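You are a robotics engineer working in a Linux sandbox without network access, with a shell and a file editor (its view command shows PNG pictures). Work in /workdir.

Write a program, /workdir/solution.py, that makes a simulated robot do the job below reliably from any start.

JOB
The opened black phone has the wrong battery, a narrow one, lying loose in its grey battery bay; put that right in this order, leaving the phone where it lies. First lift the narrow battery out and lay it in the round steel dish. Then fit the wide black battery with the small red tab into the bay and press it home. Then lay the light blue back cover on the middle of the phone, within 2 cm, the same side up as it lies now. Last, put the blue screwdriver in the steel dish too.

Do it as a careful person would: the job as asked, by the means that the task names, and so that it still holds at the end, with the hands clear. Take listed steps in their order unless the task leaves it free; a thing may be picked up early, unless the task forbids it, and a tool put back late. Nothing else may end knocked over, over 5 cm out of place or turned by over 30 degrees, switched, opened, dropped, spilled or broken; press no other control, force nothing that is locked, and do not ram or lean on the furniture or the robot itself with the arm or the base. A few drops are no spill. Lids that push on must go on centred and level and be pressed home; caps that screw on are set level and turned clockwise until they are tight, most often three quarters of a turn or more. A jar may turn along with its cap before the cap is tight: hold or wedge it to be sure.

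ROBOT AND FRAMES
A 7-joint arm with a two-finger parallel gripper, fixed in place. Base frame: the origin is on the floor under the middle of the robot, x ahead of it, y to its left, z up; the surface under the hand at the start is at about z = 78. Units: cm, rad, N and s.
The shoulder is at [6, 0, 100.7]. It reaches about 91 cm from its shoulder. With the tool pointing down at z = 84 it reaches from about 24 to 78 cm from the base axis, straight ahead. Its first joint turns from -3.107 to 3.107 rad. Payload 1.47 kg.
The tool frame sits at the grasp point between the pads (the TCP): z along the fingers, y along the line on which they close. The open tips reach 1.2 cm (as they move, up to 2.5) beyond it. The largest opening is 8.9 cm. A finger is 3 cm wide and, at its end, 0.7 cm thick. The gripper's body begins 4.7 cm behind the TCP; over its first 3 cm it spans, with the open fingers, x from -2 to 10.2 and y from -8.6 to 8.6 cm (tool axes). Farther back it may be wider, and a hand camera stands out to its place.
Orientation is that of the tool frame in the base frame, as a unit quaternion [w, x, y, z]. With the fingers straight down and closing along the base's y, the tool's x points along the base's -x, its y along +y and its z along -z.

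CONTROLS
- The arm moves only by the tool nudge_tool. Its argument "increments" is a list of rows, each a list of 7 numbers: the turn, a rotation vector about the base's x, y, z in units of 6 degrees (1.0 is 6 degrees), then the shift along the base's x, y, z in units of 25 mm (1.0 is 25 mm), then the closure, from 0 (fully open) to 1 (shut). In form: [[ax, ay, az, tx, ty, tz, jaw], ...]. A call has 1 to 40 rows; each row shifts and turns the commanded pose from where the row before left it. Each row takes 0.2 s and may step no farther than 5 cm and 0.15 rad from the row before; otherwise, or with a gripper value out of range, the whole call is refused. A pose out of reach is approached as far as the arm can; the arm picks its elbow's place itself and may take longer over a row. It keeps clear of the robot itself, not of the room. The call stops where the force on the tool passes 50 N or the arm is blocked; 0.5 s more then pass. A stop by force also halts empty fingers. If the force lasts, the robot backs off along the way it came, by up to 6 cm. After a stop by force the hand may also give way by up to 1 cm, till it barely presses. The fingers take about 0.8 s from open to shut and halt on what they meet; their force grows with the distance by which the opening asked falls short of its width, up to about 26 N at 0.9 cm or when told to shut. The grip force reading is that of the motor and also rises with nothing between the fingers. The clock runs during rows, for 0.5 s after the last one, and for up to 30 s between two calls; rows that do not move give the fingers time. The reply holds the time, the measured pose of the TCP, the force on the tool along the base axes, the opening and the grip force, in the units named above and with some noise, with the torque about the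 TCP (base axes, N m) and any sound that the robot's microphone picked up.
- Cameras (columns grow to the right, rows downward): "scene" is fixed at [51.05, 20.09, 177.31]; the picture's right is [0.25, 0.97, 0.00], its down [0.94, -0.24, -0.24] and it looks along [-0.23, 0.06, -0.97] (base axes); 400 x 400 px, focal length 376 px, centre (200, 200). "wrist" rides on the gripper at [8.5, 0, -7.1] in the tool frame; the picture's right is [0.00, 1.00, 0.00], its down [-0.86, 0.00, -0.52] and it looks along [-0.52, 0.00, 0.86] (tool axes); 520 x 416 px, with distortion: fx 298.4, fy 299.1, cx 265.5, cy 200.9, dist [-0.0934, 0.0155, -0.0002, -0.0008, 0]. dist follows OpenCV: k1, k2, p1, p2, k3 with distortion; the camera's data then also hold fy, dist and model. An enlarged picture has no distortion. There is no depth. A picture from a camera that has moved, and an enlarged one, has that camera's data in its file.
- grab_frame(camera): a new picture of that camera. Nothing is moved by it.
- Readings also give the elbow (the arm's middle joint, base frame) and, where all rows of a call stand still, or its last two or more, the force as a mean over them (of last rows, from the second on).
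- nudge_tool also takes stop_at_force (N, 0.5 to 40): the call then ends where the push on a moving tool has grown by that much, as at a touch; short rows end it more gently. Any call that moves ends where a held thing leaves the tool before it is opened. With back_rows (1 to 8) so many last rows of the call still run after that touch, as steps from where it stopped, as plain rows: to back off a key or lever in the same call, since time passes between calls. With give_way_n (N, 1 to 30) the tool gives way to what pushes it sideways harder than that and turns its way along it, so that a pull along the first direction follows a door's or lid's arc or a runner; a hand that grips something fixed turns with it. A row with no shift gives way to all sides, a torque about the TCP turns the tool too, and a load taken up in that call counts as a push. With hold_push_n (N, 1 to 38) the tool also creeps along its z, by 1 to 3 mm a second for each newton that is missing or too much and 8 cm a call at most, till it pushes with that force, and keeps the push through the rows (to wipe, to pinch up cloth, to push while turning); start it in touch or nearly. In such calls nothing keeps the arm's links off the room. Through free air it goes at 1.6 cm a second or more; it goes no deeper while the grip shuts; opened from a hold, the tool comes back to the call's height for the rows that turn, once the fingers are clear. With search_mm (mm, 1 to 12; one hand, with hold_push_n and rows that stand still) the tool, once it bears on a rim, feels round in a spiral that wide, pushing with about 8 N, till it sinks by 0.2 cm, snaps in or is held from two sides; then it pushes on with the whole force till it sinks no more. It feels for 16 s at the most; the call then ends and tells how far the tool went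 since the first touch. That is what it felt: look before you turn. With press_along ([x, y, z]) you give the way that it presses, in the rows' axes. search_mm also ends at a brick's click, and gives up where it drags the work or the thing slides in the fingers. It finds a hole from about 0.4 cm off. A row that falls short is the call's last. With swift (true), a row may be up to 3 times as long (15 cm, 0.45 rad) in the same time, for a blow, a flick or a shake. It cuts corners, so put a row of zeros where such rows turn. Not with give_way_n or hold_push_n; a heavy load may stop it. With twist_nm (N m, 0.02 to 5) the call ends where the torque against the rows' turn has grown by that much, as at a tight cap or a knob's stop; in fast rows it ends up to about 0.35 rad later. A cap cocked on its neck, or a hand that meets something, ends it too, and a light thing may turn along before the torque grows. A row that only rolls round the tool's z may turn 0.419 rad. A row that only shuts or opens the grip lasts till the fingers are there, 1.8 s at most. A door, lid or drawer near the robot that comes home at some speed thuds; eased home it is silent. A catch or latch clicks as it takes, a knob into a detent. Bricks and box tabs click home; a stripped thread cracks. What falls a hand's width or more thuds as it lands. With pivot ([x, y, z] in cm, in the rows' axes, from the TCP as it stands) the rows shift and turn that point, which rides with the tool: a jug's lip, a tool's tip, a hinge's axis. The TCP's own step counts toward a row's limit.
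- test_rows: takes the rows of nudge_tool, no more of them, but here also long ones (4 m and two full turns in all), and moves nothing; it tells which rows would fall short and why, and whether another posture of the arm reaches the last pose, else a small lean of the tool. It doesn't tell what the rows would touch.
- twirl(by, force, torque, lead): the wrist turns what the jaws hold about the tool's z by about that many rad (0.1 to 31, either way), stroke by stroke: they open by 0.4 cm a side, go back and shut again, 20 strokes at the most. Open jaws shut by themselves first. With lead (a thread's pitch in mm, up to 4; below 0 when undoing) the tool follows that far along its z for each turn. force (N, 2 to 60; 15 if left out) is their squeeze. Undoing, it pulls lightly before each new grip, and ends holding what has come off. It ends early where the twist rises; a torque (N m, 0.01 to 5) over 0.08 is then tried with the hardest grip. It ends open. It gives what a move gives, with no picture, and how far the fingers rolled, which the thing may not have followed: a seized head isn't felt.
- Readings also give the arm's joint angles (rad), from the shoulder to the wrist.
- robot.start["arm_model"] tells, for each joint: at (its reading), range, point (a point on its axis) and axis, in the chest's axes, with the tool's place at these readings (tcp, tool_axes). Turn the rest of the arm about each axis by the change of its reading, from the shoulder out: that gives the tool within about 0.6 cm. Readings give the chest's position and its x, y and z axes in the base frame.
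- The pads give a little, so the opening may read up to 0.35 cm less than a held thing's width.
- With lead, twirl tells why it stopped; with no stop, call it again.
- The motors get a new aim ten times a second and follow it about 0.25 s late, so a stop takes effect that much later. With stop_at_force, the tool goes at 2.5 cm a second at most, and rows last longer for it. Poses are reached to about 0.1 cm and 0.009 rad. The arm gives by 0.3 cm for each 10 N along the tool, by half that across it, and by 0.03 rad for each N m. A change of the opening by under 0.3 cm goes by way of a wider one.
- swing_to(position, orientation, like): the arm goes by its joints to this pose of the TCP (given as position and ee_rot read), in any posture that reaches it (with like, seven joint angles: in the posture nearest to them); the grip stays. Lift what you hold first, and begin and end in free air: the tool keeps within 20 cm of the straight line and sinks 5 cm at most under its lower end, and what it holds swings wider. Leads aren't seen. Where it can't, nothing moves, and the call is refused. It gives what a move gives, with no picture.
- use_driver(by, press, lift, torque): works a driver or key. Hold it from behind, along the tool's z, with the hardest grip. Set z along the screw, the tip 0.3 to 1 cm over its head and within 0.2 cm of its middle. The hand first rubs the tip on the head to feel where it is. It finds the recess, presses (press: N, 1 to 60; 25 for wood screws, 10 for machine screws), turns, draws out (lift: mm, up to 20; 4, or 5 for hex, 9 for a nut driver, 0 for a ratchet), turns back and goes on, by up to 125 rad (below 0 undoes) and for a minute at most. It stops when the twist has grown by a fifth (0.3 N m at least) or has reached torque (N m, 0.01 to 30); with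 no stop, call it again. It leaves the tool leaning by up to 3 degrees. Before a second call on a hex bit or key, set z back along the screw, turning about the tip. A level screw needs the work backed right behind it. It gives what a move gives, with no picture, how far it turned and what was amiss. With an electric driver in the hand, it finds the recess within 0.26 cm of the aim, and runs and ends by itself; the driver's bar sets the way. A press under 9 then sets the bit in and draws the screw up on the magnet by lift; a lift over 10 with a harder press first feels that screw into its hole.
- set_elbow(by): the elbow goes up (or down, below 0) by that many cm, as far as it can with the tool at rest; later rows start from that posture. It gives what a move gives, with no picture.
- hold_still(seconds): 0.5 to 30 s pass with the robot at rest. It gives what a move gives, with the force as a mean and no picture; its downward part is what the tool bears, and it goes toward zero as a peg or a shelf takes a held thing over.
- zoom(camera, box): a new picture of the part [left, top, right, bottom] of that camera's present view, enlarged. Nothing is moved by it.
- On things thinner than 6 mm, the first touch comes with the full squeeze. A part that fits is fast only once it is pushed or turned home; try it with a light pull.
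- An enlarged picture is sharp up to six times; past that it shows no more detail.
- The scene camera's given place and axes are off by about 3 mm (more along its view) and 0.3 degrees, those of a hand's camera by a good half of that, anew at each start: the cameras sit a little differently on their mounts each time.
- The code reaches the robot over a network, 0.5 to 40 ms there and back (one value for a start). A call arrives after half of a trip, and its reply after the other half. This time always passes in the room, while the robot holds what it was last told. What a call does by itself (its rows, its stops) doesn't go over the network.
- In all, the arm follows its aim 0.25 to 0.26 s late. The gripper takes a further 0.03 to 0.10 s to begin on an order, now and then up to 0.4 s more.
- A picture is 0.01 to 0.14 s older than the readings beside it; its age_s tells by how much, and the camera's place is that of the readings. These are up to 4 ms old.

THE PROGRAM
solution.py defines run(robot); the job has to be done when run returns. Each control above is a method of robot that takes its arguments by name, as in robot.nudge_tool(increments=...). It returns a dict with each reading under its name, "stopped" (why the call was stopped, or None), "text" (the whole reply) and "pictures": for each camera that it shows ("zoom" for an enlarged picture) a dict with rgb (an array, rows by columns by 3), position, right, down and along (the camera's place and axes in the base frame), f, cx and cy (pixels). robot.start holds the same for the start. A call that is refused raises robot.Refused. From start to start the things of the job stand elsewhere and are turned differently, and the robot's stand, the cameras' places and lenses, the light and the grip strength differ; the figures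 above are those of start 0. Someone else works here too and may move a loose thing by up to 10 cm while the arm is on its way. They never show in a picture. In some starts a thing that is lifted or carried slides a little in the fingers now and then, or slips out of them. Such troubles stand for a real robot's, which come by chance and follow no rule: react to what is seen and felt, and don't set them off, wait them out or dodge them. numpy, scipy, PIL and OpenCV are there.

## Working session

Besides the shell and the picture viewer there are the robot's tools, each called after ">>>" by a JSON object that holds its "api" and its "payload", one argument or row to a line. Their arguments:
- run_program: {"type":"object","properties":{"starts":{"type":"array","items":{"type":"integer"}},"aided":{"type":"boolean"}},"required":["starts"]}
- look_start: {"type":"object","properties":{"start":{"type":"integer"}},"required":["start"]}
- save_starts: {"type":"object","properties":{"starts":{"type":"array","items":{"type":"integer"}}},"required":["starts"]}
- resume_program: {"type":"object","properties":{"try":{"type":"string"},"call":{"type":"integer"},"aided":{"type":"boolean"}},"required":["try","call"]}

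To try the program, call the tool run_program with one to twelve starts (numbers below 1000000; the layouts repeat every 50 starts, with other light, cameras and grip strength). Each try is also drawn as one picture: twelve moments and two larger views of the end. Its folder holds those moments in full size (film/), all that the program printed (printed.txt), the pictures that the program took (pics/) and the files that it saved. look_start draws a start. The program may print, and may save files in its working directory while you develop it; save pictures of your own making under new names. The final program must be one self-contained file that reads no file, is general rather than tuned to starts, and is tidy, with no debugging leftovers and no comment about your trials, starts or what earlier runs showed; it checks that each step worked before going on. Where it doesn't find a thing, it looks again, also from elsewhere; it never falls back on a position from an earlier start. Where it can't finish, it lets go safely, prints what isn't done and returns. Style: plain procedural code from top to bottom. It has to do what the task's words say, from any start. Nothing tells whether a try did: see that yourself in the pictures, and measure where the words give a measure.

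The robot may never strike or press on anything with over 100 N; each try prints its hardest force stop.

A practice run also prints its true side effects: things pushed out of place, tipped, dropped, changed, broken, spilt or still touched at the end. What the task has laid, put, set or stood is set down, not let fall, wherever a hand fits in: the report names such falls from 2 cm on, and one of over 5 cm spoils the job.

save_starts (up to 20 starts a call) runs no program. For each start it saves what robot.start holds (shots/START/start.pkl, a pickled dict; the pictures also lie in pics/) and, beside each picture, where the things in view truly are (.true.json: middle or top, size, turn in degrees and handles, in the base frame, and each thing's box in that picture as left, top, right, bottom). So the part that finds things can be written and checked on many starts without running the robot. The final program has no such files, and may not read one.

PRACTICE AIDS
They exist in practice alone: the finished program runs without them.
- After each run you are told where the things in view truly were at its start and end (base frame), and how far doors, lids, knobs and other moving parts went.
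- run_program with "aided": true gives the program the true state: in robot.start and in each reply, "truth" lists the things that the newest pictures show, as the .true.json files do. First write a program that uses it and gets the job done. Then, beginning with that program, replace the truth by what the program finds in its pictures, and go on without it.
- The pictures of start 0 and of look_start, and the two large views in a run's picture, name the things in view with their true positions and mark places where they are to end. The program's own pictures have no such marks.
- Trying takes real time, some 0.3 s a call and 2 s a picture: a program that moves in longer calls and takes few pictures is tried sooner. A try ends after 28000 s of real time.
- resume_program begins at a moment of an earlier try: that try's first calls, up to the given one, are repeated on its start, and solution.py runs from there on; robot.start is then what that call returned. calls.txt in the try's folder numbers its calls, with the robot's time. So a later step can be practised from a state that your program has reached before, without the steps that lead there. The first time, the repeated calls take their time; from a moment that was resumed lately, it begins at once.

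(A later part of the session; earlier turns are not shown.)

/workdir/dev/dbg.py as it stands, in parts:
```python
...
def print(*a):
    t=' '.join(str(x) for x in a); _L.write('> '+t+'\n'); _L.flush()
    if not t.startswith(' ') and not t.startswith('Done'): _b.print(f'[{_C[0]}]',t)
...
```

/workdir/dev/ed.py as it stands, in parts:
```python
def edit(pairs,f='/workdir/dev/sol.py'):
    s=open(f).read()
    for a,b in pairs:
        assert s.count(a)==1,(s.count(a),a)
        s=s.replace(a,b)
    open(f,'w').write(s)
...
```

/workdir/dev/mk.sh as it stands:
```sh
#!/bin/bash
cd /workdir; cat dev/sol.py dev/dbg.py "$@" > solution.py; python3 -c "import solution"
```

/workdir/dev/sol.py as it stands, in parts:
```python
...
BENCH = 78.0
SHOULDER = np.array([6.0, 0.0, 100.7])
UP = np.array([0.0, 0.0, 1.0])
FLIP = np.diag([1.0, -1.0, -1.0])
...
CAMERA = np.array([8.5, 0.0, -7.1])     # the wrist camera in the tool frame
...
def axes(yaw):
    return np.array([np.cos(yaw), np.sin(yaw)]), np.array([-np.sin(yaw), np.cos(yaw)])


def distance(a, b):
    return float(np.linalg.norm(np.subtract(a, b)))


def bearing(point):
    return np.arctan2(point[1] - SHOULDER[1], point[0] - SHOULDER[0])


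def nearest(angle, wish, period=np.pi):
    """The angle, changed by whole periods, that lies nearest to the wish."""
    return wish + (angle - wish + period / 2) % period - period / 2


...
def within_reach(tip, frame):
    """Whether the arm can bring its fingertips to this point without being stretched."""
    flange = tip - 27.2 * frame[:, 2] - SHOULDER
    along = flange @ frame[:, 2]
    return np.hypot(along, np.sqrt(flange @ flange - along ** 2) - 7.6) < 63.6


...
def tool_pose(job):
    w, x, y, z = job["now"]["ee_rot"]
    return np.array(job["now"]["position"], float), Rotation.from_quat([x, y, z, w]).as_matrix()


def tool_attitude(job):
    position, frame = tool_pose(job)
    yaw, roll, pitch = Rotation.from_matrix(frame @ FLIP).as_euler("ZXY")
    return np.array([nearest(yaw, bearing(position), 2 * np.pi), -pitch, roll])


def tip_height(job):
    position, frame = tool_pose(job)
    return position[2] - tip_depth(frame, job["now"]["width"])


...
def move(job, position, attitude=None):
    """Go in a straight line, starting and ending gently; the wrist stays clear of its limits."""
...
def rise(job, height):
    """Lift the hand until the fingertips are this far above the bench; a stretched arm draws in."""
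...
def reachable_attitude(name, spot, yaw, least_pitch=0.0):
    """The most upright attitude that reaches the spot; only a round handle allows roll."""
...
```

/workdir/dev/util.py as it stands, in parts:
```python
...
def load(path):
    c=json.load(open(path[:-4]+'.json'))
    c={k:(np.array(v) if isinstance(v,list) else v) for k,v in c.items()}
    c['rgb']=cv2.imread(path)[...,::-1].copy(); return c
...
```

```bash
cd /workdir && sed -n 680,1000p solution.py; cat dev/dbg.py; cat dev/ed.py
```

```text
    A finger that would come near the phone stays above it; the other reaches down to the bench.
    """
    fingers = [footprint(hit["xy"] + y * axes(yaw)[1], yaw, 1.6, 0.9) for y in (-4.3, 4.3)]
    right, left = (int(gap("phone", job["seen"]["phone"], finger) < 0.2) for finger in fingers)
    return BENCH + (PHONE_TOP + 0.1) * left * right, 0.09 * (left - right)


def take(job, name, hit, yaw, room, along=0.0, clearance=0.0):
    """Grip a thing across its width, with the fingertips down on what it lies on.

    The open fingers have this much room on each side, hold it at along from its middle, and
    stay at least the clearance above the ground.
    """
    spot, floor, lean = hit["xy"] + along * axes(hit["yaw"])[0], hit["floor"], 0.0
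    if name == "cover" and lies_on_phone(job, name, hit):
        floor, lean = footing_on_phone(job, hit, yaw)
    elif not has_room(job, name, hit, room, spot):
        free_up(job, name, hit)
    half_length, half_width, thickness = SIZES[name]
    width = 2 * half_width
    opening = min(width + 2 * room, FULL_OPENING)
    middle = np.append(hit["xy"], floor + thickness / 2 + half_width * abs(lean))
    goal = job["seen"]["dish" if name in FOR_THE_DISH else "phone"]["xy"]
    least_pitch = reachable_attitude(name, goal + 5 * axes(bearing(goal))[0], bearing(goal))[1]
    attitude = np.add(reachable_attitude(name, spot, yaw, least_pitch), (0, 0, lean))
    frame = orientation(attitude)
    aim = np.append(spot, middle[2]) - frame @ fingertip(attitude, width)

    def at(height, spread):
        return aim + frame[:, 2] * (height - aim[2] + tip_depth(frame, spread)) / frame[2, 2]

    travel(job, at(max(RIM + 1, floor + thickness + 2), opening), attitude)
    set_opening(job, opening)
    if feel(job, at(floor + thickness + 1.2, opening) - tool_pose(job)[0], 4.0, 0.45):
        free_up(job, name, hit)
    trim(job, at(floor + thickness + 1.2, opening), attitude, [0.15, 0.08, 0.3])
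    glimpse(job, name, hit, 1.5)
    touched = feel(job, at(floor - 0.25, opening) - tool_pose(job)[0])
    ground = tip_height(job) if touched else floor
    if ground > floor + 0.46 * thickness:
        free_up(job, name, hit)
    job["opening"] = max(width - 1.1, 0.0)
    level = max(ground, floor + clearance) if clearance else ground
    send(job, [(np.zeros(3), at(level, width) - tool_pose(job)[0])] + rest(4))
    if abs(job["now"]["width"] - width + 0.1) > 0.35 or job["now"]["grasp_force"] < 8:
        raise Setback(f"the fingers missed the {name}")
    position, frame = tool_pose(job)
    offset = (middle - position) @ frame * [1, 0, 1]
    job["held"] = {"name": name, "width": job["now"]["width"], "offset": offset, "attitude": attitude,
                   "front": offset[0] + half_length, "home": middle[:2], "floor": floor}


def holding_pose(job, xy, height, attitude):
    """The TCP's place that puts the held thing's middle at xy and its underside at this height."""
    held = job["held"]
    return np.append(xy, height + SIZES[held["name"]][2] / 2) - orientation(attitude) @ held["offset"]


def carry(job, xy, yaw, height):
    """Bring the held thing over xy, this high above the bench, or higher if the dish is near."""
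    here = tool_pose(job)[0]
    if any(in_dish(job, point, 10.5) for point in np.linspace(here[:2], xy, 30)):
        height = max(height, OVER_RIM)
    attitude = (yaw, job["held"]["attitude"][1], 0.0)
    goal = holding_pose(job, xy, BENCH + height, attitude)
    if goal[2] > here[2] + 0.2:
        move(job, np.append(here[:2], goal[2]))
    move(job, goal, attitude)
    return attitude


def set_down(job, xy, floor, attitude, tolerance=0.2):
    """Lower the held thing until it is borne, open the fingers and draw them back."""
    above = holding_pose(job, xy, floor + 1.2, attitude)
    if tool_pose(job)[0][2] > above[2] + 0.5:
        touched = feel(job, above - tool_pose(job)[0], 4.0, 0.4)
    else:
        touched = False
    if not touched:
        above = holding_pose(job, xy, floor + 0.6, attitude)
        move(job, above, attitude)
        trim(job, above, attitude, [tolerance, tolerance, 0.2])
        feel(job, -1.6 * UP, step=0.06)
    let_go(job)


def let_go(job):
    width = job["held"]["width"] if job["held"] else job["now"]["width"]
    job["held"] = None
    set_opening(job, min(width + 0.8, FULL_OPENING))
    rise(job, 3.0 + (DISH_RIM if in_dish(job, tool_pose(job)[0][:2], 9) else 0))


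def lay_in_dish(job, yaw, side):
    """Lay the held thing in the dish, by side to the left of its middle, if it still stands there."""
    name, dish = job["held"]["name"], job["seen"]["dish"]
    xy = dish["xy"] + side * axes(yaw)[1]
    attitude = carry(job, xy, yaw, OVER_RIM)
    glimpse(job, "dish", dish, 3.0)
    job["seen"][name] = {"xy": xy}
    set_down(job, xy, BENCH + DISH_FLOOR, attitude)


def recover(job):
    """After a setback, lay a held thing back where it was taken and lift the hand clear."""
    held = job["held"]
    if held:
        job["seen"][held["name"]] = {"xy": held["home"]}
        over = holding_pose(job, held["home"], held["floor"], held["attitude"])
        if distance(tool_pose(job)[0][:2], over[:2]) > 0.5:
            rise(job, 2.5)
            move(job, np.append(over[:2], tool_pose(job)[0][2]), held["attitude"])
        set_down(job, held["home"], held["floor"], held["attitude"])
    else:
        let_go(job)


# ---------------------------------------------------------------- the four steps

def lies_in_dish(job, name):
    """Whether the thing lies or leans inside the dish, and not across its rim."""
    hit = find(job, name)
    ends = [hit["xy"] + end * SIZES[name][0] * axes(hit["yaw"])[0] for end in (-1, 1)]
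    return in_dish(job, hit["xy"], 6.1) and (hit["floor"] < RIM or any(in_dish(job, end, 6.5) for end in ends))


def remove_narrow_battery(job):
    """Lift the narrow battery out of the bay and lay it in the dish."""
    dish = find(job, "dish")
    if "narrow battery" not in job["seen"]:
        calibrate(job)
        job["seen"]["narrow battery"] = {"xy": find(job, "phone")["xy"]}
    if lies_in_dish(job, "narrow battery"):
        return
    hit = job["seen"]["narrow battery"]
    take(job, "narrow battery", hit, nearest(hit["yaw"], bearing(hit["xy"])), 0.36)
    lay_in_dish(job, bearing(dish["xy"]), 2.1)
    find(job, "dish")
    if not lies_in_dish(job, "narrow battery"):
        raise Setback("the narrow battery does not lie in the dish")


def insert_battery(job, phone, hit):
    """Carry the wide battery over the bay, contacts toward the board, and set it in."""
    bay = bay_middle(phone)
    turn = nearest(phone["yaw"] - hit["yaw"], 0, 2 * np.pi)
    yaw = nearest(hit["yaw"], (bearing(hit["xy"]) + bearing(bay) - turn) / 2)
    take(job, "wide battery", hit, yaw, 0.55)
    attitude = carry(job, bay, yaw + turn, PHONE_TOP + 1.0)
    glimpse(job, "phone", phone, 1.5)
    job["seen"]["wide battery"] = {"xy": bay}
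    set_down(job, bay, BENCH + PHONE_TOP - 0.35, attitude, 0.05)


def press(job, xy, yaw, force):
    """Press on the battery with the fingertips, and tell how high above the bench they stopped."""
    attitude = (nearest(yaw, bearing(xy)), 0.0, 0.0)
    above = np.append(xy, BENCH + PHONE_TOP + tip_reach(2.5))
    travel(job, above + 2.5 * UP, attitude)
    set_opening(job, 2.5)
    move(job, above + 0.7 * UP, attitude)
    feel(job, -1.4 * UP, force, 0.06)
    height = tip_height(job) - BENCH
    rise(job, 3.0)
    return height


def fit_wide_battery(job):
    """Set the wide battery in the bay, centre it and press until it has snapped in and lies flush."""
    hit = find(job, "wide battery")
    phone = find_phone(job, "wide battery", hit)
    bay = bay_middle(phone)
    if not over_bay(job, hit["xy"], 2.5):
        insert_battery(job, phone, hit)
        hit = find(job, "wide battery")
    miss, turn = distance(hit["xy"], bay), nearest(phone["yaw"] - hit["yaw"], 0, 2 * np.pi)
    if miss > 0.13 or abs(turn) > 0.03 or (job["presses"] and not job["snapped"]):
        slide(job, "wide battery", hit, bay + 0.15 * (bay - hit["xy"]) / max(miss, 0.13), turn)
        hit = find(job, "wide battery")
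        if distance(hit["xy"], bay) > 0.4:
            raise Setback("the wide battery lies on the bay's rim")
    height = press(job, hit["xy"], phone["yaw"], min(8.0 + 4.0 * job["presses"], 20.0))
    job["presses"] += 1
    hit = find(job, "wide battery")
    if not (job["snapped"] and height < PHONE_TOP + 0.15 and distance(hit["xy"], bay) < 0.5):
        raise Setback("the wide battery is not home")


def is_centred(cover, phone):
    return distance(cover["xy"], phone["xy"]) < 1.2 and abs(nearest(cover["yaw"] - phone["yaw"], 0)) < 0.2


def lay_cover(job):
    """Lay the cover on the middle of the phone, unless it lies there already."""
    hit = find(job, "cover")
    phone = find_phone(job, "cover", hit)
    if is_centred(hit, phone):
        return
    take(job, "cover", hit, nearest(hit["yaw"], bearing(hit["xy"])), 0.64)
    yaw = nearest(phone["yaw"], bearing(phone["xy"]))
    side = np.sign(axes(yaw)[1] @ (hit["xy"] - phone["xy"]))
    carry(job, phone["xy"] + 9.0 * side * axes(yaw)[1], yaw, 2.2)
    glimpse(job, "phone", phone, 1.5)
    attitude = carry(job, phone["xy"], yaw, 2.2)
    job["seen"]["cover"] = {"xy": phone["xy"]}
    set_down(job, phone["xy"], BENCH + PHONE_TOP, attitude)
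    if not is_centred(find(job, "cover"), phone):
        raise Setback("the cover does not lie on the middle of the phone")


def handle_spot(hit, shifts):
    """Where to grip the handle, and after which sideways shift, to keep the fingers off the cable.

    Also tells whether the cable is near even so.
    """
    xs, ys = ticks(8, 0.1), ticks(4.5, 0.1)
    view = sample(hit["pic"], features(hit["pic"]["rgb"], "cable", 1.0),
                  plane(hit["xy"], hit["yaw"], hit["floor"] + 0.3, xs, ys))
    light, tint, _ = np.moveaxis(view - np.median(view, axis=(0, 1)), -1, 0)
    aside = np.abs(ys)[:, None]
    foreign = ((np.abs(tint) > 0.4) & (aside > 0.75)) | ((light - tint > 0.55) & (light > 0.1) & (aside > 0.45))
    options = []
    for shift in shifts:
        for along in np.arange(-0.5, 4.1, 0.25):
            clutter = foreign[np.abs(ys - shift) < 2.0][:, np.abs(xs - along) < 1.9].mean()
            crowded = clutter > 0.003
            cost = 2 * crowded + 20 * clutter + 0.2 * abs(along - 2.0) + 0.4 * abs(shift)
            options.append((cost, along, shift, crowded))
    return min(options)[1:]


def handle_ends(job):
    """Where the held screwdriver's blue handle seems to begin and end along the line it was gripped on."""
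    pic, px = picture(job, "wrist"), 0.05
    position, frame = tool_pose(job)
    middle = position + frame @ job["held"]["offset"]
    green = features(pic["rgb"], "handle", 1.5)[..., 2]
    strip = plane(middle[:2], tool_attitude(job)[0], middle[2], ticks(7, px), ticks(0.3, 0.1))
    blue = sample(pic, green - np.median(green), strip).min(axis=0) < -0.15
    return px * np.array([np.argmax(blue), np.argmax(blue[::-1])])


def bring_to_rim(job, yaw):
    """Carry the screwdriver up to the dish and check that it is still level, or it would catch the rim."""
    home, dish = job["held"]["home"], job["seen"]["dish"]
    gripped = handle_ends(job)
    outside = [xy for xy in np.linspace(home, dish["xy"], 80)
               if gap("dish", dish, footprint(xy, yaw, *SIZES["screwdriver"][:2])) > 0.8]
    carry(job, outside[-1] if outside else home, yaw, OVER_RIM)
    if np.abs(handle_ends(job) - gripped).max() > 0.45:
        rise(job, 8.0)
        raise Setback("the screwdriver has tilted in the fingers")


def stow_screwdriver(job):
    """Lay the screwdriver in the dish beside the battery, rolling it off the cable first if need be."""
    dish = find(job, "dish")
    battery = examine(job, "narrow battery", job["seen"]["narrow battery"]["xy"])
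    if lies_in_dish(job, "screwdriver"):
        return
    hit = job["seen"]["screwdriver"]
    along, shift, crowded = 2.0, 0.0, False
    if not in_dish(job, hit["xy"], 13.0) and not lies_on_phone(job, "screwdriver", hit):
        along, shift, crowded = handle_spot(hit, [0.0, -2.4, 2.4] if job["rolls"] < 2 else [0.0])
    if shift:
        job["rolls"] += 1
        slide(job, "screwdriver", hit, hit["xy"] + shift * axes(hit["yaw"])[1])
        hit = find(job, "screwdriver")
        along, _, crowded = handle_spot(hit, [0.0])
    take(job, "screwdriver", hit, nearest(hit["yaw"], bearing(hit["xy"])), 0.5, along, 0.43 * crowded)
    yaw, side = bearing(dish["xy"]), 0.0
    if battery:
        yaw = nearest(battery["yaw"], yaw)
        side = -1.5 * np.sign(axes(yaw)[1] @ (battery["xy"] - dish["xy"]))
    bring_to_rim(job, yaw)
    lay_in_dish(job, yaw, side)
    find(job, "dish")
    if not lies_in_dish(job, "screwdriver"):
        raise Setback("the screwdriver does not lie in the dish")


def carry_out(job, step):
    """Try a step until its own checks pass; tell whether they did."""
    for _ in range(ATTEMPTS):
        try:
            step(job)
            return True
        except (Setback, job["robot"].Refused) as trouble:
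            print(f"Setback: {trouble}")
        for _ in range(3):
            try:
                recover(job)
                break
            except (Setback, job["robot"].Refused) as trouble:
                print(f"Setback while letting go: {trouble}")
    return False


def run(robot):
    """Note where the scene camera shows the things, then do the steps in their order."""
    job = {"robot": robot, "now": robot.start, "opening": FULL_OPENING, "held": None, "view": None,
           "seen": {}, "doubted": {}, "bias": np.zeros(2), "snapped": False, "presses": 0, "rolls": 0}
    for name in ("phone", "wide battery", "cover", "screwdriver", "dish"):
        hits = scan(robot.start["pictures"]["scene"], name)
        if hits and hits[0]["score"] > 0.77:
            job["seen"][name] = hits[0]
    steps = [("narrow battery into the dish", remove_narrow_battery),
             ("wide battery pressed home", fit_wide_battery),
             ("cover onto the phone", lay_cover),
             ("screwdriver into the dish", stow_screwdriver),
             ("cover still on the phone", lay_cover)]
    carry_out(job, unfold)
    for number, (title, step) in enumerate(steps):
        if not carry_out(job, step):
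            print("Not done: " + "; ".join(title for title, _ in steps[number:]))
            break
        print(f"Done: {title}")
    carry_out(job, lambda job: rise(job, 15.0))


# ---- debug wrapper
import sys as _sys, time as _time
_N={'phone':'opened phone','wide battery':'phone battery','cover':'phone back cover','screwdriver':'blue screwdriver','dish':'steel parts dish','narrow battery':'thin old battery'}
_T={}; _C=[0]; _G=globals(); _L=None
import builtins as _b
def print(*a):
    t=' '.join(str(x) for x in a); _L.write('> '+t+'\n'); _L.flush()
    if not t.startswith(' ') and not t.startswith('Done'): _b.print(f'[{_C[0]}]',t)
def _r(x): return np.round(x,2).tolist()
class _Rob:
    def __init__(s,r): s._r=r; s.start=r.start; s.Refused=r.Refused
    def __getattr__(s,k):
        f=getattr(s._r,k)
        def g(**a):
            out=f(**a); _C[0]+=1
            for t in out.get('truth',[]): _T[t['name']]=t
            if 'position' in out and k not in ('zoom','grab_frame'):
                inc=np.array(a.get('increments',[[0]*7]))
                _L.write(f"{_C[0]} {k[:5]} n{len(inc)} d{_r(inc[:,3:6].sum(0)*2.5)} jaw{inc[-1,6]:.2f} -> {out['position']} w{out['width']} g{out['grasp_force']} f{out['contact_force']} q{np.round(out['joint angles'],1).tolist()} {(out['stopped'] or '')[:60]}\n"); _L.flush()
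            else: _L.write(f"{_C[0]} {k} {a.get('camera')}\n")
            if k=='nudge_tool':
                h=[l for l in out['text'].split('\n') if l.startswith('heard')]
                if out['stopped'] or h: print(f'  [{_C[0]}] stop',(out['stopped'] or '')[:70],h,out['position'],out['width'],out['contact_force'])
            return out
        return g
def _wrap(name,fn):
    old=_G[name]
    def new(*a,**k):
        out=old(*a,**k); fn(out,*a,**k); return out
    _G[name]=new
_D=[]
def _id(out,job,pic,name,xy):
    t=_T.get(_N[name]); _D.append(dict(pic=pic,name=name,xy=xy,truth=t,call=_C[0],seen={k:{a:b for a,b in v.items() if a!='pic'} for k,v in job['seen'].items()}))
    if out is None: print(f'  [{_C[0]}] identify',name,'NONE at',_r(xy),t and t['centre']); return
    e=(_r(out['xy']-t['centre'][:2]),round(float(np.degrees(out['yaw'])-t['yaw']-90+180)%360-180,1)) if t else ''
    print(f'  [{_C[0]}] identify',name,round(out['score'],2),(LOOKS[name]+UNDERSIDE).index(out['look']),_r(out['xy']),e,round(out['floor'],2))
_wrap('identify',_id)
_wrap('calibrate',lambda o,job: print('    bias',_r(job['bias'])))
_wrap('handle_spot',lambda o,*a: print('    handle',_r(o)))
_wrap('take',lambda o,job,name,hit,*a: print(f'  [{_C[0]}] took',name,'tip',round(tip_height(job)-hit['floor'],2),job['now']['width'],job['now']['grasp_force'],_r(job['held']['offset']),_r(np.degrees(job['held']['attitude']))))
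def _pre(name,fn):
    old=_G[name]
    def new(*a,**k):
        fn(*a,**k); return old(*a,**k)
    _G[name]=new
def _lg(job):
    h=job['held']
    if h:
        p,f=tool_pose(job); c=p+f@h['offset']; t=_T.get(_N[h['name']])
        print(f'  [{_C[0]}] let go',h['name'],_r(c[:2]),'under',round(c[2]-SIZES[h['name']][2]/2,2),'tip',round(tip_height(job),2),t and (t['centre'],t['tilt']))
_pre('let_go',_lg)
_mt=cv2.minMaxLoc
def _mm(a):
    o=_mt(a); _G['_score']=round(o[1],2); return o
cv2.minMaxLoc=_mm
_run=run
def run(robot):
    t=_time.process_time(); _G['_L']=open('log.txt','w')
    import pickle; _run(_Rob(robot)); pickle.dump(_D,open('ident.pkl','wb')); pickle.dump(_GL,open('glimpse.pkl','wb')); print('calls',_C[0],'cpu',round(_time.process_time()-t))

_wrap('has_room',lambda o,job,name,*a: o or print('  no room',name))
_pre('slide',lambda job,name,hit,goal,turn=0: print('slide',name,_r(hit['xy']),'->',_r(goal),round(np.degrees(turn),1)))
_DROP={}
_carry=carry; _send=send; _A=[None]
def carry(job,xy,yaw,height):
    d=_DROP.get(job['held']['name'])
    _A[0]=d if d else None
    try: return _carry(job,xy,yaw,height)
    finally: _A[0]=None
def send(job,steps,**o):
    if _A[0]:
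        way=np.cumsum([s[1][:2] for s in steps],axis=0); L=np.linalg.norm(way,axis=1)
        if L[-1]>2:
            d=_A[0].pop(0); _A[0]=None; d=d if d>=0 else L[-1]+d
            k=int(np.argmin(abs(L-d))); sc=d/max(L[k],1e-6)
            rows=[[float(n) for n in (*np.degrees(t)/6,*np.divide(s,2.5)*sc,np.clip(1-(job['opening'] if i<k else job['held']['width']+1.2)/FULL_OPENING,0,1))] for i,(t,s) in enumerate(steps[:k+2])]
            job['now']=job['robot'].nudge_tool(increments=rows); n=job['held']['name']; job['held']=None; job['view']=None
            job['seen'][n]={'xy':tool_pose(job)[0][:2]}; raise Setback(f'TEST DROP {n} at {d:.1f} of {L[-1]:.1f}')
    return _send(job,steps,**o)

_GL=[]; _gl=glimpse; _pic=picture
def picture(job,*a):
    p=_pic(job,*a); _G['_last']=p; return p
def glimpse(job,name,hit,span):
    o=None
    try:
        o=_gl(job,name,hit,span); return o
    finally:
        print(f'  [{_C[0]}] glimpse',name,_G.get('_score'))
        _GL.append(dict(pic=_last,name=name,hit=dict(hit),span=span,held=job['held'],now={k:job['now'][k] for k in ('position','ee_rot','width')},truth=_T.get(_N[name])))

_AT={}; _rng=np.random.default_rng(int(_time.time()*1000)%2**31); _carry2=carry
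def carry(job,xy,yaw,height):
    n=job['held']['name']
    if _AT.get(n):
        tag,fn=_AT[n].pop(0); p=fn(job); y0=job['held']['attitude'][0]
        y=y0+_rng.uniform(0,1)*nearest(yaw-y0,0,2*np.pi)
        y=float(np.clip(nearest(y,bearing(p),2*np.pi),bearing(p)-1.6,bearing(p)+1.6))
        _carry2(job,p,y,height); w=job['held']['width']; job['held']=None
        job['opening']=min(w+0.6,FULL_OPENING); _send(job,rest(3)); job['seen'][n]={'xy':tool_pose(job)[0][:2]}
        t=[t for t in job['robot'].grab_frame(camera='wrist')['truth'] if t['name']==_N[n]]
        raise Setback(f'TEST DROP {n} {tag} at {_r(p)} -> {t and (t[0]["centre"],t[0]["tilt"])}')
    return _carry2(job,xy,yaw,height)
def _rim(lo,hi):
    def f(job):
        d=job['seen']['dish']['xy']; v=tool_pose(job)[0][:2]-d; r=_rng.uniform(lo,hi); print('  rim',round(r,1))
        return d+r*v/np.linalg.norm(v)
    return ('rim',f)
def _on(name,r): return ('on '+name,lambda job: job['seen'][name]['xy']+_rng.uniform(-r,r,2))
_NS=[0]; _find=find
def find(job,name):
    try: return _find(job,name)
    except Setback as e:
        if 'not to be seen' in str(e):
            _NS[0]+=1
            if _NS[0]>=2: _G['ATTEMPTS']=0; raise _Quit(str(e))
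        raise
class _Quit(Exception): pass
_STOP=[99]; _co=carry_out; _K=[0]
def carry_out(job,step):
    _K[0]+=1
    if _K[0]>_STOP[0]+1: return False
    try: return _co(job,step)
    except _Quit as e: print('QUIT',e); return False
def _he(o,job):
    t=_T.get(_N['screwdriver']); print('ends',_r(o),t and t['centre'],_r(tool_pose(job)[0]))
_wrap('handle_ends',_he)
def edit(pairs,f='/workdir/dev/sol.py'):
    s=open(f).read()
    for a,b in pairs:
        assert s.count(a)==1,(s.count(a),a)
        s=s.replace(a,b)
    open(f,'w').write(s)
def between(a,b,new,f='/workdir/dev/sol.py'):
    s=open(f).read(); assert s.count(a)==1,(s.count(a),a); i=s.index(a); j=s.index(b,i+1)
    open(f,'w').write(s[:i]+new+s[j:])
```

```bash
cd /workdir && dev/mk.sh && ls runs | tail -20 && sed -n 100,160p runs/029_start1101/calls.txt | cut -c1-220
```

```text
027_start85
028_start11
028_start126
028_start127
028_start239
028_start305
028_start6
029_start1000
029_start1101
029_start1202
029_start1309
029_start1414
029_start1516
029_start1621
029_start1723
029_start1829
029_start1934
029_start2004
029_start305
030_start1101
100 274.5 s nudge_tool
101 274.5 s zoom
102 280.3 s nudge_tool
103 282.0 s nudge_tool
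104 284.1 s nudge_tool
105 284.1 s grab_frame
106 291.5 s nudge_tool
107 293.2 s nudge_tool
108 293.2 s grab_frame
109 294.3 s nudge_tool
110 295.4 s nudge_tool
111 296.5 s nudge_tool
112 300.1 s nudge_tool
113 301.4 s nudge_tool
114 302.7 s nudge_tool
115 304.0 s nudge_tool
116 306.9 s nudge_tool
117 306.9 s zoom
118 308.2 s nudge_tool
119 308.2 s zoom
120 320.3 s nudge_tool
121 320.3 s zoom
122 326.0 s nudge_tool
123 327.7 s nudge_tool
124 329.8 s nudge_tool
125 329.8 s grab_frame
126 337.6 s nudge_tool
127 339.2 s nudge_tool
128 339.2 s grab_frame
129 340.2 s nudge_tool
130 341.3 s nudge_tool
131 344.6 s nudge_tool
132 345.9 s nudge_tool
133 347.2 s nudge_tool
134 348.5 s nudge_tool
135 351.5 s nudge_tool
136 351.5 s zoom
137 352.9 s nudge_tool
138 352.9 s zoom
139 363.0 s nudge_tool
140 363.0 s zoom
141 368.7 s nudge_tool
142 370.4 s nudge_tool
143 372.9 s nudge_tool
144 372.9 s grab_frame
145 381.2 s nudge_tool
146 382.7 s nudge_tool
147 382.7 s grab_frame
148 384.3 s nudge_tool
149 386.4 s nudge_tool
150 386.4 s grab_frame
151 389.0 s nudge_tool
152 389.0 s grab_frame
153 391.2 s nudge_tool
154 392.4 s nudge_tool
155 395.4 s nudge_tool
156 396.7 s nudge_tool
157 398.2 s nudge_tool
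158 399.7 s nudge_tool
159 399.7 s zoom
160 401.0 s nudge_tool
```

>>> {"api": "run_program", "payload": {
  "starts": [1101],
  "aided": true
}}

```text
start 1101: the program ran to its end; ended at 354 s after 138 calls; force stops 0; side effects: none; picture: runs/031_start1101/film.png
truly, at the start (base frame, cm): thin old battery middle [63.0, 10.0, 78.5], turned -90.0 degrees; steel parts dish middle [61.0, -17.8, 80.1], turned -167.0 degrees; opened phone middle [63.0, 10.0, 78.4], turned -90.0 degrees; phone back cover middle [62.5, 42.4, 78.3], turned -90.0 degrees; blue screwdriver middle [83.6, -22.8, 78.5], turned -86.0 degrees; phone battery middle [57.0, -3.0, 78.2], turned -90.0 degrees
truly, at the end (base frame, cm): thin old battery middle [61.9, -15.8, 78.6], turned -108.0 degrees; steel parts dish middle [60.9, -18.0, 80.1], turned -167.0 degrees; opened phone middle [63.0, 10.0, 78.4], turned -90.0 degrees; phone back cover middle [62.7, 10.2, 79.1], turned -90.0 degrees; blue screwdriver middle [60.5, -19.4, 78.9], turned -107.0 degrees; phone power button middle [64.2, 6.3, 78.4], slid to -0.0 (shut 0.0, open 0.1); charging cable middle [78.6, 5.6, 78.2]; label backing strip middle [93.5, 5.3, 78.0]; rubber band middle [92.0, -4.6, 80.4], turned -62.0 degrees; usb plug middle [74.6, 41.5, 110.0], turned 108.0 degrees; rubber band middle [92.6, -3.4, 80.2], turned -90.0 degrees; earbud middle [76.7, 40.4, 112.1], turned 130.0 degrees; yellow parts tray middle [92.4, -7.3, 79.0], turned -94.0 degrees; speaker frame middle [95.2, -5.1, 80.5], turned -62.0 degrees; short old battery middle [93.3, -8.3, 79.5], turned -88.0 degrees; flex cable middle [97.6, 0.0, 79.1], turned -93.0 degrees
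truly, parts that move: phone power button slides from 0 (shut) to 1 (open) mm: -0 at the start, -0 to -0 on the way, -0 at the end
[46] Setback: the wide battery left the fingers
[54] slide wide battery [61.2, 7.36] -> [62.5, -0.03] 0.0
[60] Setback: there was no room for the fingers round the wide battery
[104] Setback: the cover left the fingers
[121] ends [4.15, 1.45] [83.6, -22.8, 78.5] [85.93, -22.61, 80.94]
[124] ends [4.05, 1.5] [75.0, -21.0, 83.4] [77.24, -21.65, 85.81]
[138] calls 138 cpu 128
```

```bash
cd /workdir && cat > dev/x_e.py <<'EOF'

def run(robot):
    _G['_L']=open('log.txt','w')
    job = {"robot": robot, "now": robot.hold_still(seconds=0.5), "opening": 0.0, "held": None, "view": None, "seen": {}, "doubted": {}, "bias": np.zeros(2), "snapped": False}
    p,f=tool_pose(job)
    _b.print(p, np.degrees(tool_attitude(job)), job['now']['joint angles'], job['now']['width'])
    def margin(tip,frame):
        flange = tip - 27.2 * frame[:, 2] - SHOULDER
        along = flange @ frame[:, 2]
        return np.hypot(along, np.sqrt(flange @ flange - along ** 2) - 7.6)
    _b.print('reach', margin(p+2.5*f[:,2],f), margin(p+f[:,2],f), margin(p+2.5*f[:,2]+4.9*UP,f), margin(p+f[:,2]+4.9*UP,f))
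    rows=[[0,0,0,0,0,z/2.5,1] for z in (1.2,2.5,1.2,0,0)]
    _b.print(robot.test_rows(increments=rows)['text'][:600])
    for d in (0.2,0.4,0.6,1.0):
        o=-d*axes(bearing(p))[0]/4.9
        rows=[[0,0,0,o[0]*z/2.5,o[1]*z/2.5,z/2.5,1] for z in (1.2,2.5,1.2,0,0)]
        _b.print(d, robot.test_rows(increments=rows)['text'][:200])
    try: move(job,p+4.9*UP)
    except Setback as e: _b.print(e)
    _b.print(job['now']['text'][:900])
EOF
dev/mk.sh dev/x_e.py
```

```text
(no output)
```

>>> {"api": "resume_program", "payload": {
  "try": "029_start1101",
  "call": 108,
  "aided": true
}}

```text
start 1101: the program ran to its end; ended at 298 s after 7 calls; force stops 0; side effects: none; picture: runs/032_start1101/film.png
truly, at the start (base frame, cm): thin old battery middle [63.0, 10.0, 78.5], turned -90.0 degrees; steel parts dish middle [61.0, -17.8, 80.1], turned -167.0 degrees; opened phone middle [63.0, 10.0, 78.4], turned -90.0 degrees; phone back cover middle [62.5, 42.4, 78.3], turned -90.0 degrees; blue screwdriver middle [83.6, -22.8, 78.5], turned -86.0 degrees; phone battery middle [57.0, -3.0, 78.2], turned -90.0 degrees
truly, at the end (base frame, cm): thin old battery middle [61.9, -11.2, 82.5], turned -105.0 degrees; steel parts dish middle [61.0, -17.8, 80.1], turned -167.0 degrees; opened phone middle [63.0, 10.0, 78.4], turned -90.0 degrees; phone back cover middle [62.5, 43.1, 78.3], turned -90.0 degrees; blue screwdriver middle [83.6, -22.8, 78.5], turned -86.0 degrees; tape scrap middle [92.6, -16.8, 78.1], turned -175.0 degrees; empty pouch middle [97.2, -17.0, 79.5], turned -77.0 degrees; spares case middle [95.1, -12.0, 80.5], turned -107.0 degrees; flex cable middle [97.7, -15.5, 80.1], turned -65.0 degrees; shield can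 middle [98.5, -13.0, 80.6], turned -87.0 degrees; short old battery middle [93.3, -8.3, 79.5], turned -88.0 degrees; dry wipe sachet middle [99.2, -14.2, 79.4], turned -29.0 degrees; tape scrap middle [100.8, -15.7, 80.2], turned -77.0 degrees; yellow parts tray middle [92.4, -7.3, 79.0], turned -94.0 degrees; marker pen middle [102.5, -15.8, 80.5], turned -5.0 degrees; rubber band middle [92.0, -4.6, 80.4], turned -62.0 degrees
[ 85.95 -21.01  81.92] [ 5.58164942 30.27738483 -0.44149847] [-0.389, 1.278, 0.269, 0.663, -0.047, 0.728, -0.447] 0.02
reach 64.33038880767164 63.62592147419276 64.44683168079476 63.84314792591702
every row is in reach
0.2 every row is in reach
0.4 every row is in reach
0.6 every row is in reach
1.0 every row is in reach
time_s: 298.4
position: [86.05, -21.02, 86.73]
ee_rot: [-0.009, 0.964, 0.048, 0.261]
contact_force: [1.5, 0.2, 0.5]
mean force: [-0.61, -0.24, 0.2]
ft_torque: [0.01, 0.05, -0.02]
width: 0.02
grasp_force: 16.6
joint angles: [-0.384, 1.229, 0.265, 0.614, -0.045, 0.822, -0.433]
elbow: [33.61, -10.19, 105.48]
joints allow a turn about the tool's z of: [3.665, -2.793]
chest position: [0.0, 0.01, 100.7]
chest axes: [[1.0, 0.0, 0.0], [0.0, 1.0, 0.0], [0.0, 0.0, 1.0]]
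```

```bash
cd /workdir && ls runs/029_start1101 runs/029_start1101/pics | head -120 | tr '\n' ' '; cat runs/029_start1101/printed.txt; sed -n 1,5p runs/029_start1101/calls.txt; sed -n 112,126p runs/031_start1101/log.txt; grep -n "took screw" -A12 -B10 runs/031_start1101/log.txt | cut -c1-220
```

```text
runs/029_start1101: calls.txt film film.png pics printed.txt solution.py  runs/029_start1101/pics: 000_scene.json 000_scene.png 000_wrist.json 000_wrist.png 004_zoom.json 004_zoom.png 007_zoom.json 007_zoom.png 010_zoom.json 010_zoom.png 013_zoom.json 013_zoom.png 018_zoom.json 018_zoom.png 023_wrist.json 023_wrist.png 033_zoom.json 033_zoom.png 036_zoom.json 036_zoom.png 039_zoom.json 039_zoom.png 041_zoom.json 041_zoom.png 047_wrist.json 047_wrist.png 053_wrist.json 053_wrist.png 060_zoom.json 060_zoom.png 069_zoom.json 069_zoom.png 072_zoom.json 072_zoom.png 074_zoom.json 074_zoom.png 079_wrist.json 079_wrist.png 085_wrist.json 085_wrist.png 093_zoom.json 093_zoom.png 095_zoom.json 095_zoom.png 097_zoom.json 097_zoom.png 100_zoom.json 100_zoom.png 105_wrist.json 105_wrist.png 109_wrist.json 109_wrist.png 119_zoom.json 119_zoom.png 121_zoom.json 121_zoom.png 124_zoom.json 124_zoom.png 128_wrist.json 128_wrist.png 132_wrist.json 132_wrist.png 142_zoom.json 142_zoom.png 144_zoom.json 144_zoom.png 146_zoom.json 146_zoom.png 151_wrist.json 151_wrist.png 154_wrist.json 154_wrist.png 163_zoom.json 163_zoom.png 165_zoom.json 165_zoom.png 168_zoom.json 168_zoom.png 172_wrist.json 172_wrist.png 176_wrist.json 176_wrist.png 179_wrist.json 179_wrist.png 181_wrist.json 181_wrist.png 188_zoom.json 188_zoom.png 190_zoom.json 190_zoom.png 193_zoom.json 193_zoom.png Setback: the narrow battery left the fingers
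Done: narrow battery into the dish
Done: wide battery pressed home
Done: cover onto the phone
Setback: the arm fell short of its aim
Setback: the arm fell short of its aim
Setback: the arm fell short of its aim
Done: screwdriver into the dish
Done: cover still on the phone
1 30.5 s swing_to
2 33.4 s nudge_tool
3 33.4 s zoom
4 36.3 s nudge_tool
5 36.3 s zoom
>   [76] glimpse phone 0.8
77 nudge n3 d[-0.01, -0.06, -0.68] jaw0.43 -> [62.16, 9.93, 81.06] w6.13 g21.5 f[0.0, 0.0, 0.1] q[0.1, 0.5, 0.0, 1.8, -0.0, 0.8, 0.2] 
78 nudge n2 d[0.02, 0.05, -0.02] jaw0.43 -> [62.2, 10.05, 81.04] w6.13 g21.2 f[-0.3, 0.1, -0.6] q[0.1, 0.5, 0.0, 1.8, -0.0, 0.8, 0.2] 
79 nudge n27 d[0.0, 0.0, -1.6] jaw0.43 -> [62.24, 10.1, 80.74] w6.13 g21.1 f[-0.1, 0.1, 0.8] q[0.1, 0.5, 0.0, 1.8, -0.0, 0.8, 0.2] stopped in row 9: the force on the tool changed by as much a
>   [79] stop stopped in row 9: the force on the tool changed by as much as was aske [] [62.24, 10.1, 80.74] 6.13 [-0.1, 0.1, 0.8]
>   [79] let go wide battery [62.2, 10.1] under 78.64 tip 78.65 ([62.2, 10.1, 78.9], 0)
80 nudge n3 d[0.0, 0.0, 0.0] jaw0.22 -> [62.24, 10.1, 80.73] w6.95 g0.2 f[-0.5, 0.4, 0.0] q[0.1, 0.5, 0.0, 1.8, -0.0, 0.8, 0.2] 
81 nudge n3 d[0.0, 0.0, 2.17] jaw0.22 -> [62.2, 10.05, 82.93] w6.95 g0.1 f[-0.3, -0.1, 0.4] q[0.1, 0.5, 0.0, 1.8, -0.0, 0.9, 0.2] 
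82 nudge n10 d[-3.6, -0.66, 6.1] jaw0.00 -> [58.6, 9.36, 89.06] w8.87 g0.0 f[0.8, -0.1, -0.2] q[0.1, 0.1, 0.1, 2.4, -0.0, 0.1, 0.0] 
83 zoom wrist
>   [83] identify wide battery 0.78 1 [62.23, 10.1] ([0.03, 0.0], 0.8) 78.68
84 nudge n10 d[3.63, 0.74, -5.35] jaw0.00 -> [62.26, 10.08, 83.62] w8.87 g0.2 f[0.6, -0.1, 0.1] q[0.1, 0.5, 0.0, 1.8, -0.0, 0.9, 0.2] 
85 nudge n3 d[0.0, 0.0, 0.0] jaw0.72 -> [62.26, 10.07, 83.63] w2.48 g0.0 f[-0.2, 1.4, -0.1] q[0.1, 0.5, 0.0, 1.8, -0.0, 0.9, 0.2] 
86 nudge n3 d[-0.03, 0.03, -1.72] jaw0.72 -> [62.23, 10.16, 81.97] w2.48 g0.0 f[1.0, 0.1, -0.1] q[0.2, 0.5, 0.0, 1.8, -0.0, 0.8, 0.2] 
87 nudge n24 d[0.0, 0.0, -1.4] jaw0.72 -> [62.24, 10.15, 81.23] w2.48 g0.0 f[-0.8, -0.3, 0.6] q[0.2, 0.5, 0.0, 1.8, -0.0, 0.8, 0.2] stopped in row 21: the force on the tool changed by as much 
169->   [114] identify screwdriver 0.96 0 [83.7, -22.81] ([0.1, -0.01], 0.5) 78.0
170->     handle [2.0, 0.0, 0.0]
171-115 nudge n7 d[2.32, -0.66, -2.74] jaw0.00 -> [82.97, -22.9, 86.23] w8.85 g0.2 f[0.1, -0.1, -0.1] q[-0.4, 1.0, 0.2, 1.0, 0.1, 0.7, -0.5] 
172-116 nudge n3 d[0.0, 0.0, 0.0] jaw0.77 -> [82.96, -22.88, 86.21] w2.05 g0.0 f[0.4, 0.3, 0.0] q[-0.4, 1.0, 0.2, 1.0, 0.1, 0.7, -0.5] 
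173-117 nudge n8 d[1.77, 0.15, -3.02] jaw0.77 -> [84.75, -22.7, 83.15] w2.05 g0.1 f[-0.7, 0.0, 0.0] q[-0.4, 1.2, 0.2, 0.8, 0.1, 0.7, -0.5] 
174-118 grab_frame wrist
175->   [118] glimpse screwdriver 0.98
176-119 nudge n36 d[1.42, 0.08, -2.45] jaw0.77 -> [85.89, -22.65, 80.94] w2.05 g0.1 f[0.4, -0.3, 1.3] q[-0.4, 1.4, 0.2, 0.4, 0.1, 0.8, -0.5] stopped in row 35: the force on the tool changed by as much 
177->   [119] stop stopped in row 35: the force on the tool changed by as much as was ask [] [85.89, -22.65, 80.94] 2.05 [0.4, -0.3, 1.3]
178-120 nudge n5 d[0.14, 0.02, -0.02] jaw1.00 -> [85.93, -22.61, 80.94] w0.99 g22.2 f[-0.1, 0.4, 0.1] q[-0.4, 1.4, 0.2, 0.4, 0.0, 0.9, -0.5] 
179:>   [120] took screwdriver tip 0.01 0.99 22.2 [-3.15, 0.0, 0.97] [4.5, 30.08, 0.0]
180-121 grab_frame wrist
181-> ends [4.15, 1.45] [83.6, -22.8, 78.5] [85.93, -22.61, 80.94]
182-122 nudge n5 d[0.0, 0.0, 4.85] jaw1.00 -> [85.85, -22.63, 85.81] w0.99 g22.0 f[-0.2, -0.1, 0.0] q[-0.4, 1.3, 0.2, 0.4, 0.0, 0.9, -0.5] 
183-123 nudge n7 d[-8.87, 1.14, -0.02] jaw1.00 -> [77.24, -21.65, 85.81] w0.99 g21.3 f[0.1, 0.4, -0.4] q[-0.3, 0.8, -0.0, 1.5, 0.0, 0.4, 0.0] 
184-124 grab_frame wrist
185-> ends [4.05, 1.5] [75.0, -21.0, 83.4] [77.24, -21.65, 85.81]
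186-125 nudge n10 d[-14.41, 1.8, -0.02] jaw1.00 -> [62.81, -19.79, 85.77] w0.99 g21.9 f[-0.3, 0.1, -1.1] q[-0.4, 0.3, 0.0, 2.2, 0.0, 0.1, -0.1] 
187-126 grab_frame wrist
188->   [126] glimpse dish 0.96
189-127 nudge n9 d[0.02, -0.06, -3.23] jaw1.00 -> [62.85, -19.79, 82.6] w0.99 g22.3 f[-0.1, 0.2, -0.6] q[-0.4, 0.4, 0.1, 2.2, 0.0, 0.0, -0.1] 
190-128 nudge n3 d[-0.02, -0.06, -0.66] jaw1.00 -> [62.83, -19.92, 81.91] w0.99 g21.7 f[-0.6, 0.2, 0.3] q[-0.4, 0.4, 0.1, 2.2, 0.0, 0.0, -0.1] 
191-129 nudge n27 d[0.0, 0.0, -1.6] jaw1.00 -> [62.82, -19.89, 81.35] w0.99 g22.0 f[0.0, -0.4, 1.2] q[-0.4, 0.5, 0.1, 2.2, 0.0, -0.0, -0.1] stopped in row 13: the force on the tool changed by as much 
```

```bash
cd /workdir && cat > /tmp/p.py <<'EOF'
import json,sys,numpy as np
sys.path.insert(0,'/workdir/dev')
from sol import *
def margin(tip,frame):
    flange = tip - 27.2 * frame[:, 2] - SHOULDER
    along = flange @ frame[:, 2]
    return np.hypot(along, np.sqrt(flange @ flange - along ** 2) - 7.6)
for n in (105,109,128,132,151,154,172,176,179,181):
    j=json.load(open(f'runs/029_start1101/pics/{n}_wrist.json'))
    r,d,a=[np.array(j[k]) for k in ('right','down','along')]
    C=np.column_stack([r,d,a]); T=np.array([[0,1,0],[-0.86,0,-0.52],[-0.52,0,0.86]]).T; T/=np.linalg.norm(T,axis=0)
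    F=C@T.T; p=np.array(j['position'])-F@CAMERA
    y,ro,pi=Rotation.from_matrix(F@FLIP).as_euler('ZXY')
    print(n,p.round(2),np.degrees([y,-pi,ro]).round(1),'margin',round(margin(p+2.5*F[:,2],F),2),round(margin(p+2.5*F[:,2]+4.9*UP,F),2), round(margin(p+2.5*F[:,2]+2.5*UP,F),2))
EOF
python3 /tmp/p.py; sed -n 144,200p runs/029_start1101/calls.txt | tr '\n' ';'
```

```text
105 [ 84.79 -22.77  83.19] [ 4.3 30.   0.1] margin 63.84 64.06 63.91
109 [ 86.02 -22.52  80.96] [ 4.8 30.1  0. ] margin 64.93 64.98 64.91
128 [ 84.84 -22.71  83.3 ] [ 4.5 29.9  0.4] margin 63.95 64.19 64.03
132 [ 85.97 -22.61  80.98] [ 4.4 30.1  0.3] margin 64.91 64.96 64.89
151 [ 84.81 -22.79  83.2 ] [ 4.1 30.2  0. ] margin 63.77 63.99 63.83
154 [ 86.   -22.65  80.98] [ 4.1 30.2  0.1] margin 64.89 64.94 64.87
172 [ 84.72 -22.67  83.27] [ 5.5 32.2  0.1] margin 63.21 63.39 63.25
176 [ 86.16 -22.54  80.93] [ 5.5 32.2  0.1] margin 64.57 64.57 64.53
179 [ 76.75 -21.54  85.89] [-23.6  32.1  -0.1] margin 54.52 54.93 54.67
181 [ 62.71 -20.    85.75] [-23.6  32.1  -0.1] margin 40.66 41.18 40.85
144 372.9 s grab_frame;145 381.2 s nudge_tool;146 382.7 s nudge_tool;147 382.7 s grab_frame;148 384.3 s nudge_tool;149 386.4 s nudge_tool;150 386.4 s grab_frame;151 389.0 s nudge_tool;152 389.0 s grab_frame;153 391.2 s nudge_tool;154 392.4 s nudge_tool;155 395.4 s nudge_tool;156 396.7 s nudge_tool;157 398.2 s nudge_tool;158 399.7 s nudge_tool;159 399.7 s zoom;160 401.0 s nudge_tool;161 401.0 s zoom;162 414.4 s nudge_tool;163 414.4 s zoom;164 417.7 s nudge_tool;
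```

```bash
cd /workdir && ls shots | sort -n | tr '\n' ' '; cat > /tmp/q.py <<'EOF'
import json,sys,glob,numpy as np
sys.path.insert(0,'/workdir/dev')
import sol
from sol import *
def margin(tip,frame):
    flange = tip - 27.2 * frame[:, 2] - SHOULDER
    along = flange @ frame[:, 2]
    return np.hypot(along, np.sqrt(flange @ flange - along ** 2) - 7.6)
N={'opened phone':'phone','phone battery':'wide battery','phone back cover':'cover','blue screwdriver':'screwdriver','steel parts dish':'dish'}
out=[]
for d in glob.glob('shots/*'):
    f=glob.glob(d+'/pics/*scene.true.json')
    if not f: continue
    T=json.load(open(f[0])); T=T if isinstance(T,list) else T.get('things',T.get('truth'))
    for t in T:
        n=N.get(t['name'])
        if not n: continue
        xy=np.array(t['centre'][:2]); yaw=np.radians(t['yaw']+90)
        spot=xy+(2*axes(yaw)[0] if n=='screwdriver' else 0)
        res=[]
        for lim in (63.6,63.1,62.6):
            sol.within_reach=lambda tip,fr: margin(tip,fr)<lim
            try: res.append(np.degrees(sol.reachable_attitude(n,spot,nearest(yaw,bearing(xy)))[1:]).round().tolist())
            except Setback: res.append(None)
        out.append((round(distance(spot,SHOULDER[:2]),1),d,n,res))
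for o in sorted(out,reverse=True)[:22]: print(o)
EOF
python3 /tmp/q.py
```

```text
0 1 2 3 4 5 6 7 8 9 10 11 12 13 14 15 16 17 18 19 20 21 22 23 24 25 26 27 28 29 30 31 32 33 34 35 36 37 38 39 (82.8, 'shots/1', 'screwdriver', [[30.0, -0.0], [32.0, -0.0], [34.0, -0.0]])
(82.7, 'shots/16', 'screwdriver', [[0.0, -28.0], [0.0, -30.0], [4.0, -30.0]])
(80.7, 'shots/37', 'cover', [[36.0, 0.0], [38.0, 0.0], [42.0, 0.0]])
(78.0, 'shots/4', 'screwdriver', [[16.0, 0.0], [18.0, 0.0], [18.0, 0.0]])
(78.0, 'shots/35', 'screwdriver', [[22.0, 0.0], [24.0, 0.0], [26.0, 0.0]])
(75.7, 'shots/14', 'screwdriver', [[12.0, -0.0], [12.0, -0.0], [14.0, -0.0]])
(74.8, 'shots/23', 'cover', [[12.0, 0.0], [14.0, 0.0], [16.0, 0.0]])
(74.4, 'shots/35', 'cover', [[10.0, 0.0], [12.0, 0.0], [12.0, 0.0]])
(73.6, 'shots/17', 'screwdriver', [[8.0, 0.0], [8.0, 0.0], [10.0, 0.0]])
(73.4, 'shots/14', 'cover', [[8.0, 0.0], [10.0, 0.0], [10.0, 0.0]])
(73.2, 'shots/6', 'screwdriver', [[6.0, -0.0], [8.0, -0.0], [8.0, -0.0]])
(72.3, 'shots/37', 'screwdriver', [[4.0, -2.0], [0.0, -4.0], [4.0, -4.0]])
(72.0, 'shots/9', 'screwdriver', [[2.0, -2.0], [0.0, -4.0], [4.0, -4.0]])
(71.8, 'shots/30', 'cover', [[4.0, 0.0], [4.0, 0.0], [6.0, 0.0]])
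(71.7, 'shots/29', 'screwdriver', [[4.0, 0.0], [6.0, 0.0], [8.0, 0.0]])
(71.3, 'shots/6', 'cover', [[2.0, 0.0], [4.0, 0.0], [6.0, 0.0]])
(70.6, 'shots/1', 'cover', [[0.0, 0.0], [2.0, 0.0], [2.0, 0.0]])
(70.4, 'shots/20', 'screwdriver', [[0.0, 0.0], [0.0, 0.0], [4.0, 0.0]])
(69.6, 'shots/25', 'screwdriver', [[0.0, 0.0], [0.0, 0.0], [0.0, 0.0]])
(69.2, 'shots/19', 'screwdriver', [[0.0, -0.0], [0.0, -0.0], [0.0, -0.0]])
(69.2, 'shots/16', 'cover', [[0.0, 0.0], [0.0, 0.0], [0.0, 0.0]])
(69.1, 'shots/21', 'screwdriver', [[0.0, 0.0], [0.0, 0.0], [0.0, 0.0]])
```

```bash
cd /workdir && cp dev/sol.py dev/sol_v5.py && python3 - <<'EOF'
import sys; sys.path.insert(0,'dev')
from ed import *
edit([("""    if goal[2] > here[2] + 0.2:
        move(job, np.append(here[:2], goal[2]))
    move(job, goal, attitude)""","""    rise(job, tip_height(job) - BENCH + goal[2] - here[2])
    move(job, goal, attitude)"""),
("- 7.6) < 63.6","- 7.6) < 63.3")])
EOF
diff dev/sol_v5.py dev/sol.py; dev/mk.sh
```

```text
114c114
<     return np.hypot(along, np.sqrt(flange @ flange - along ** 2) - 7.6) < 63.6
---
>     return np.hypot(along, np.sqrt(flange @ flange - along ** 2) - 7.6) < 63.3
745,746c745
<     if goal[2] > here[2] + 0.2:
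<         move(job, np.append(here[:2], goal[2]))
---
>     rise(job, tip_height(job) - BENCH + goal[2] - here[2])
```

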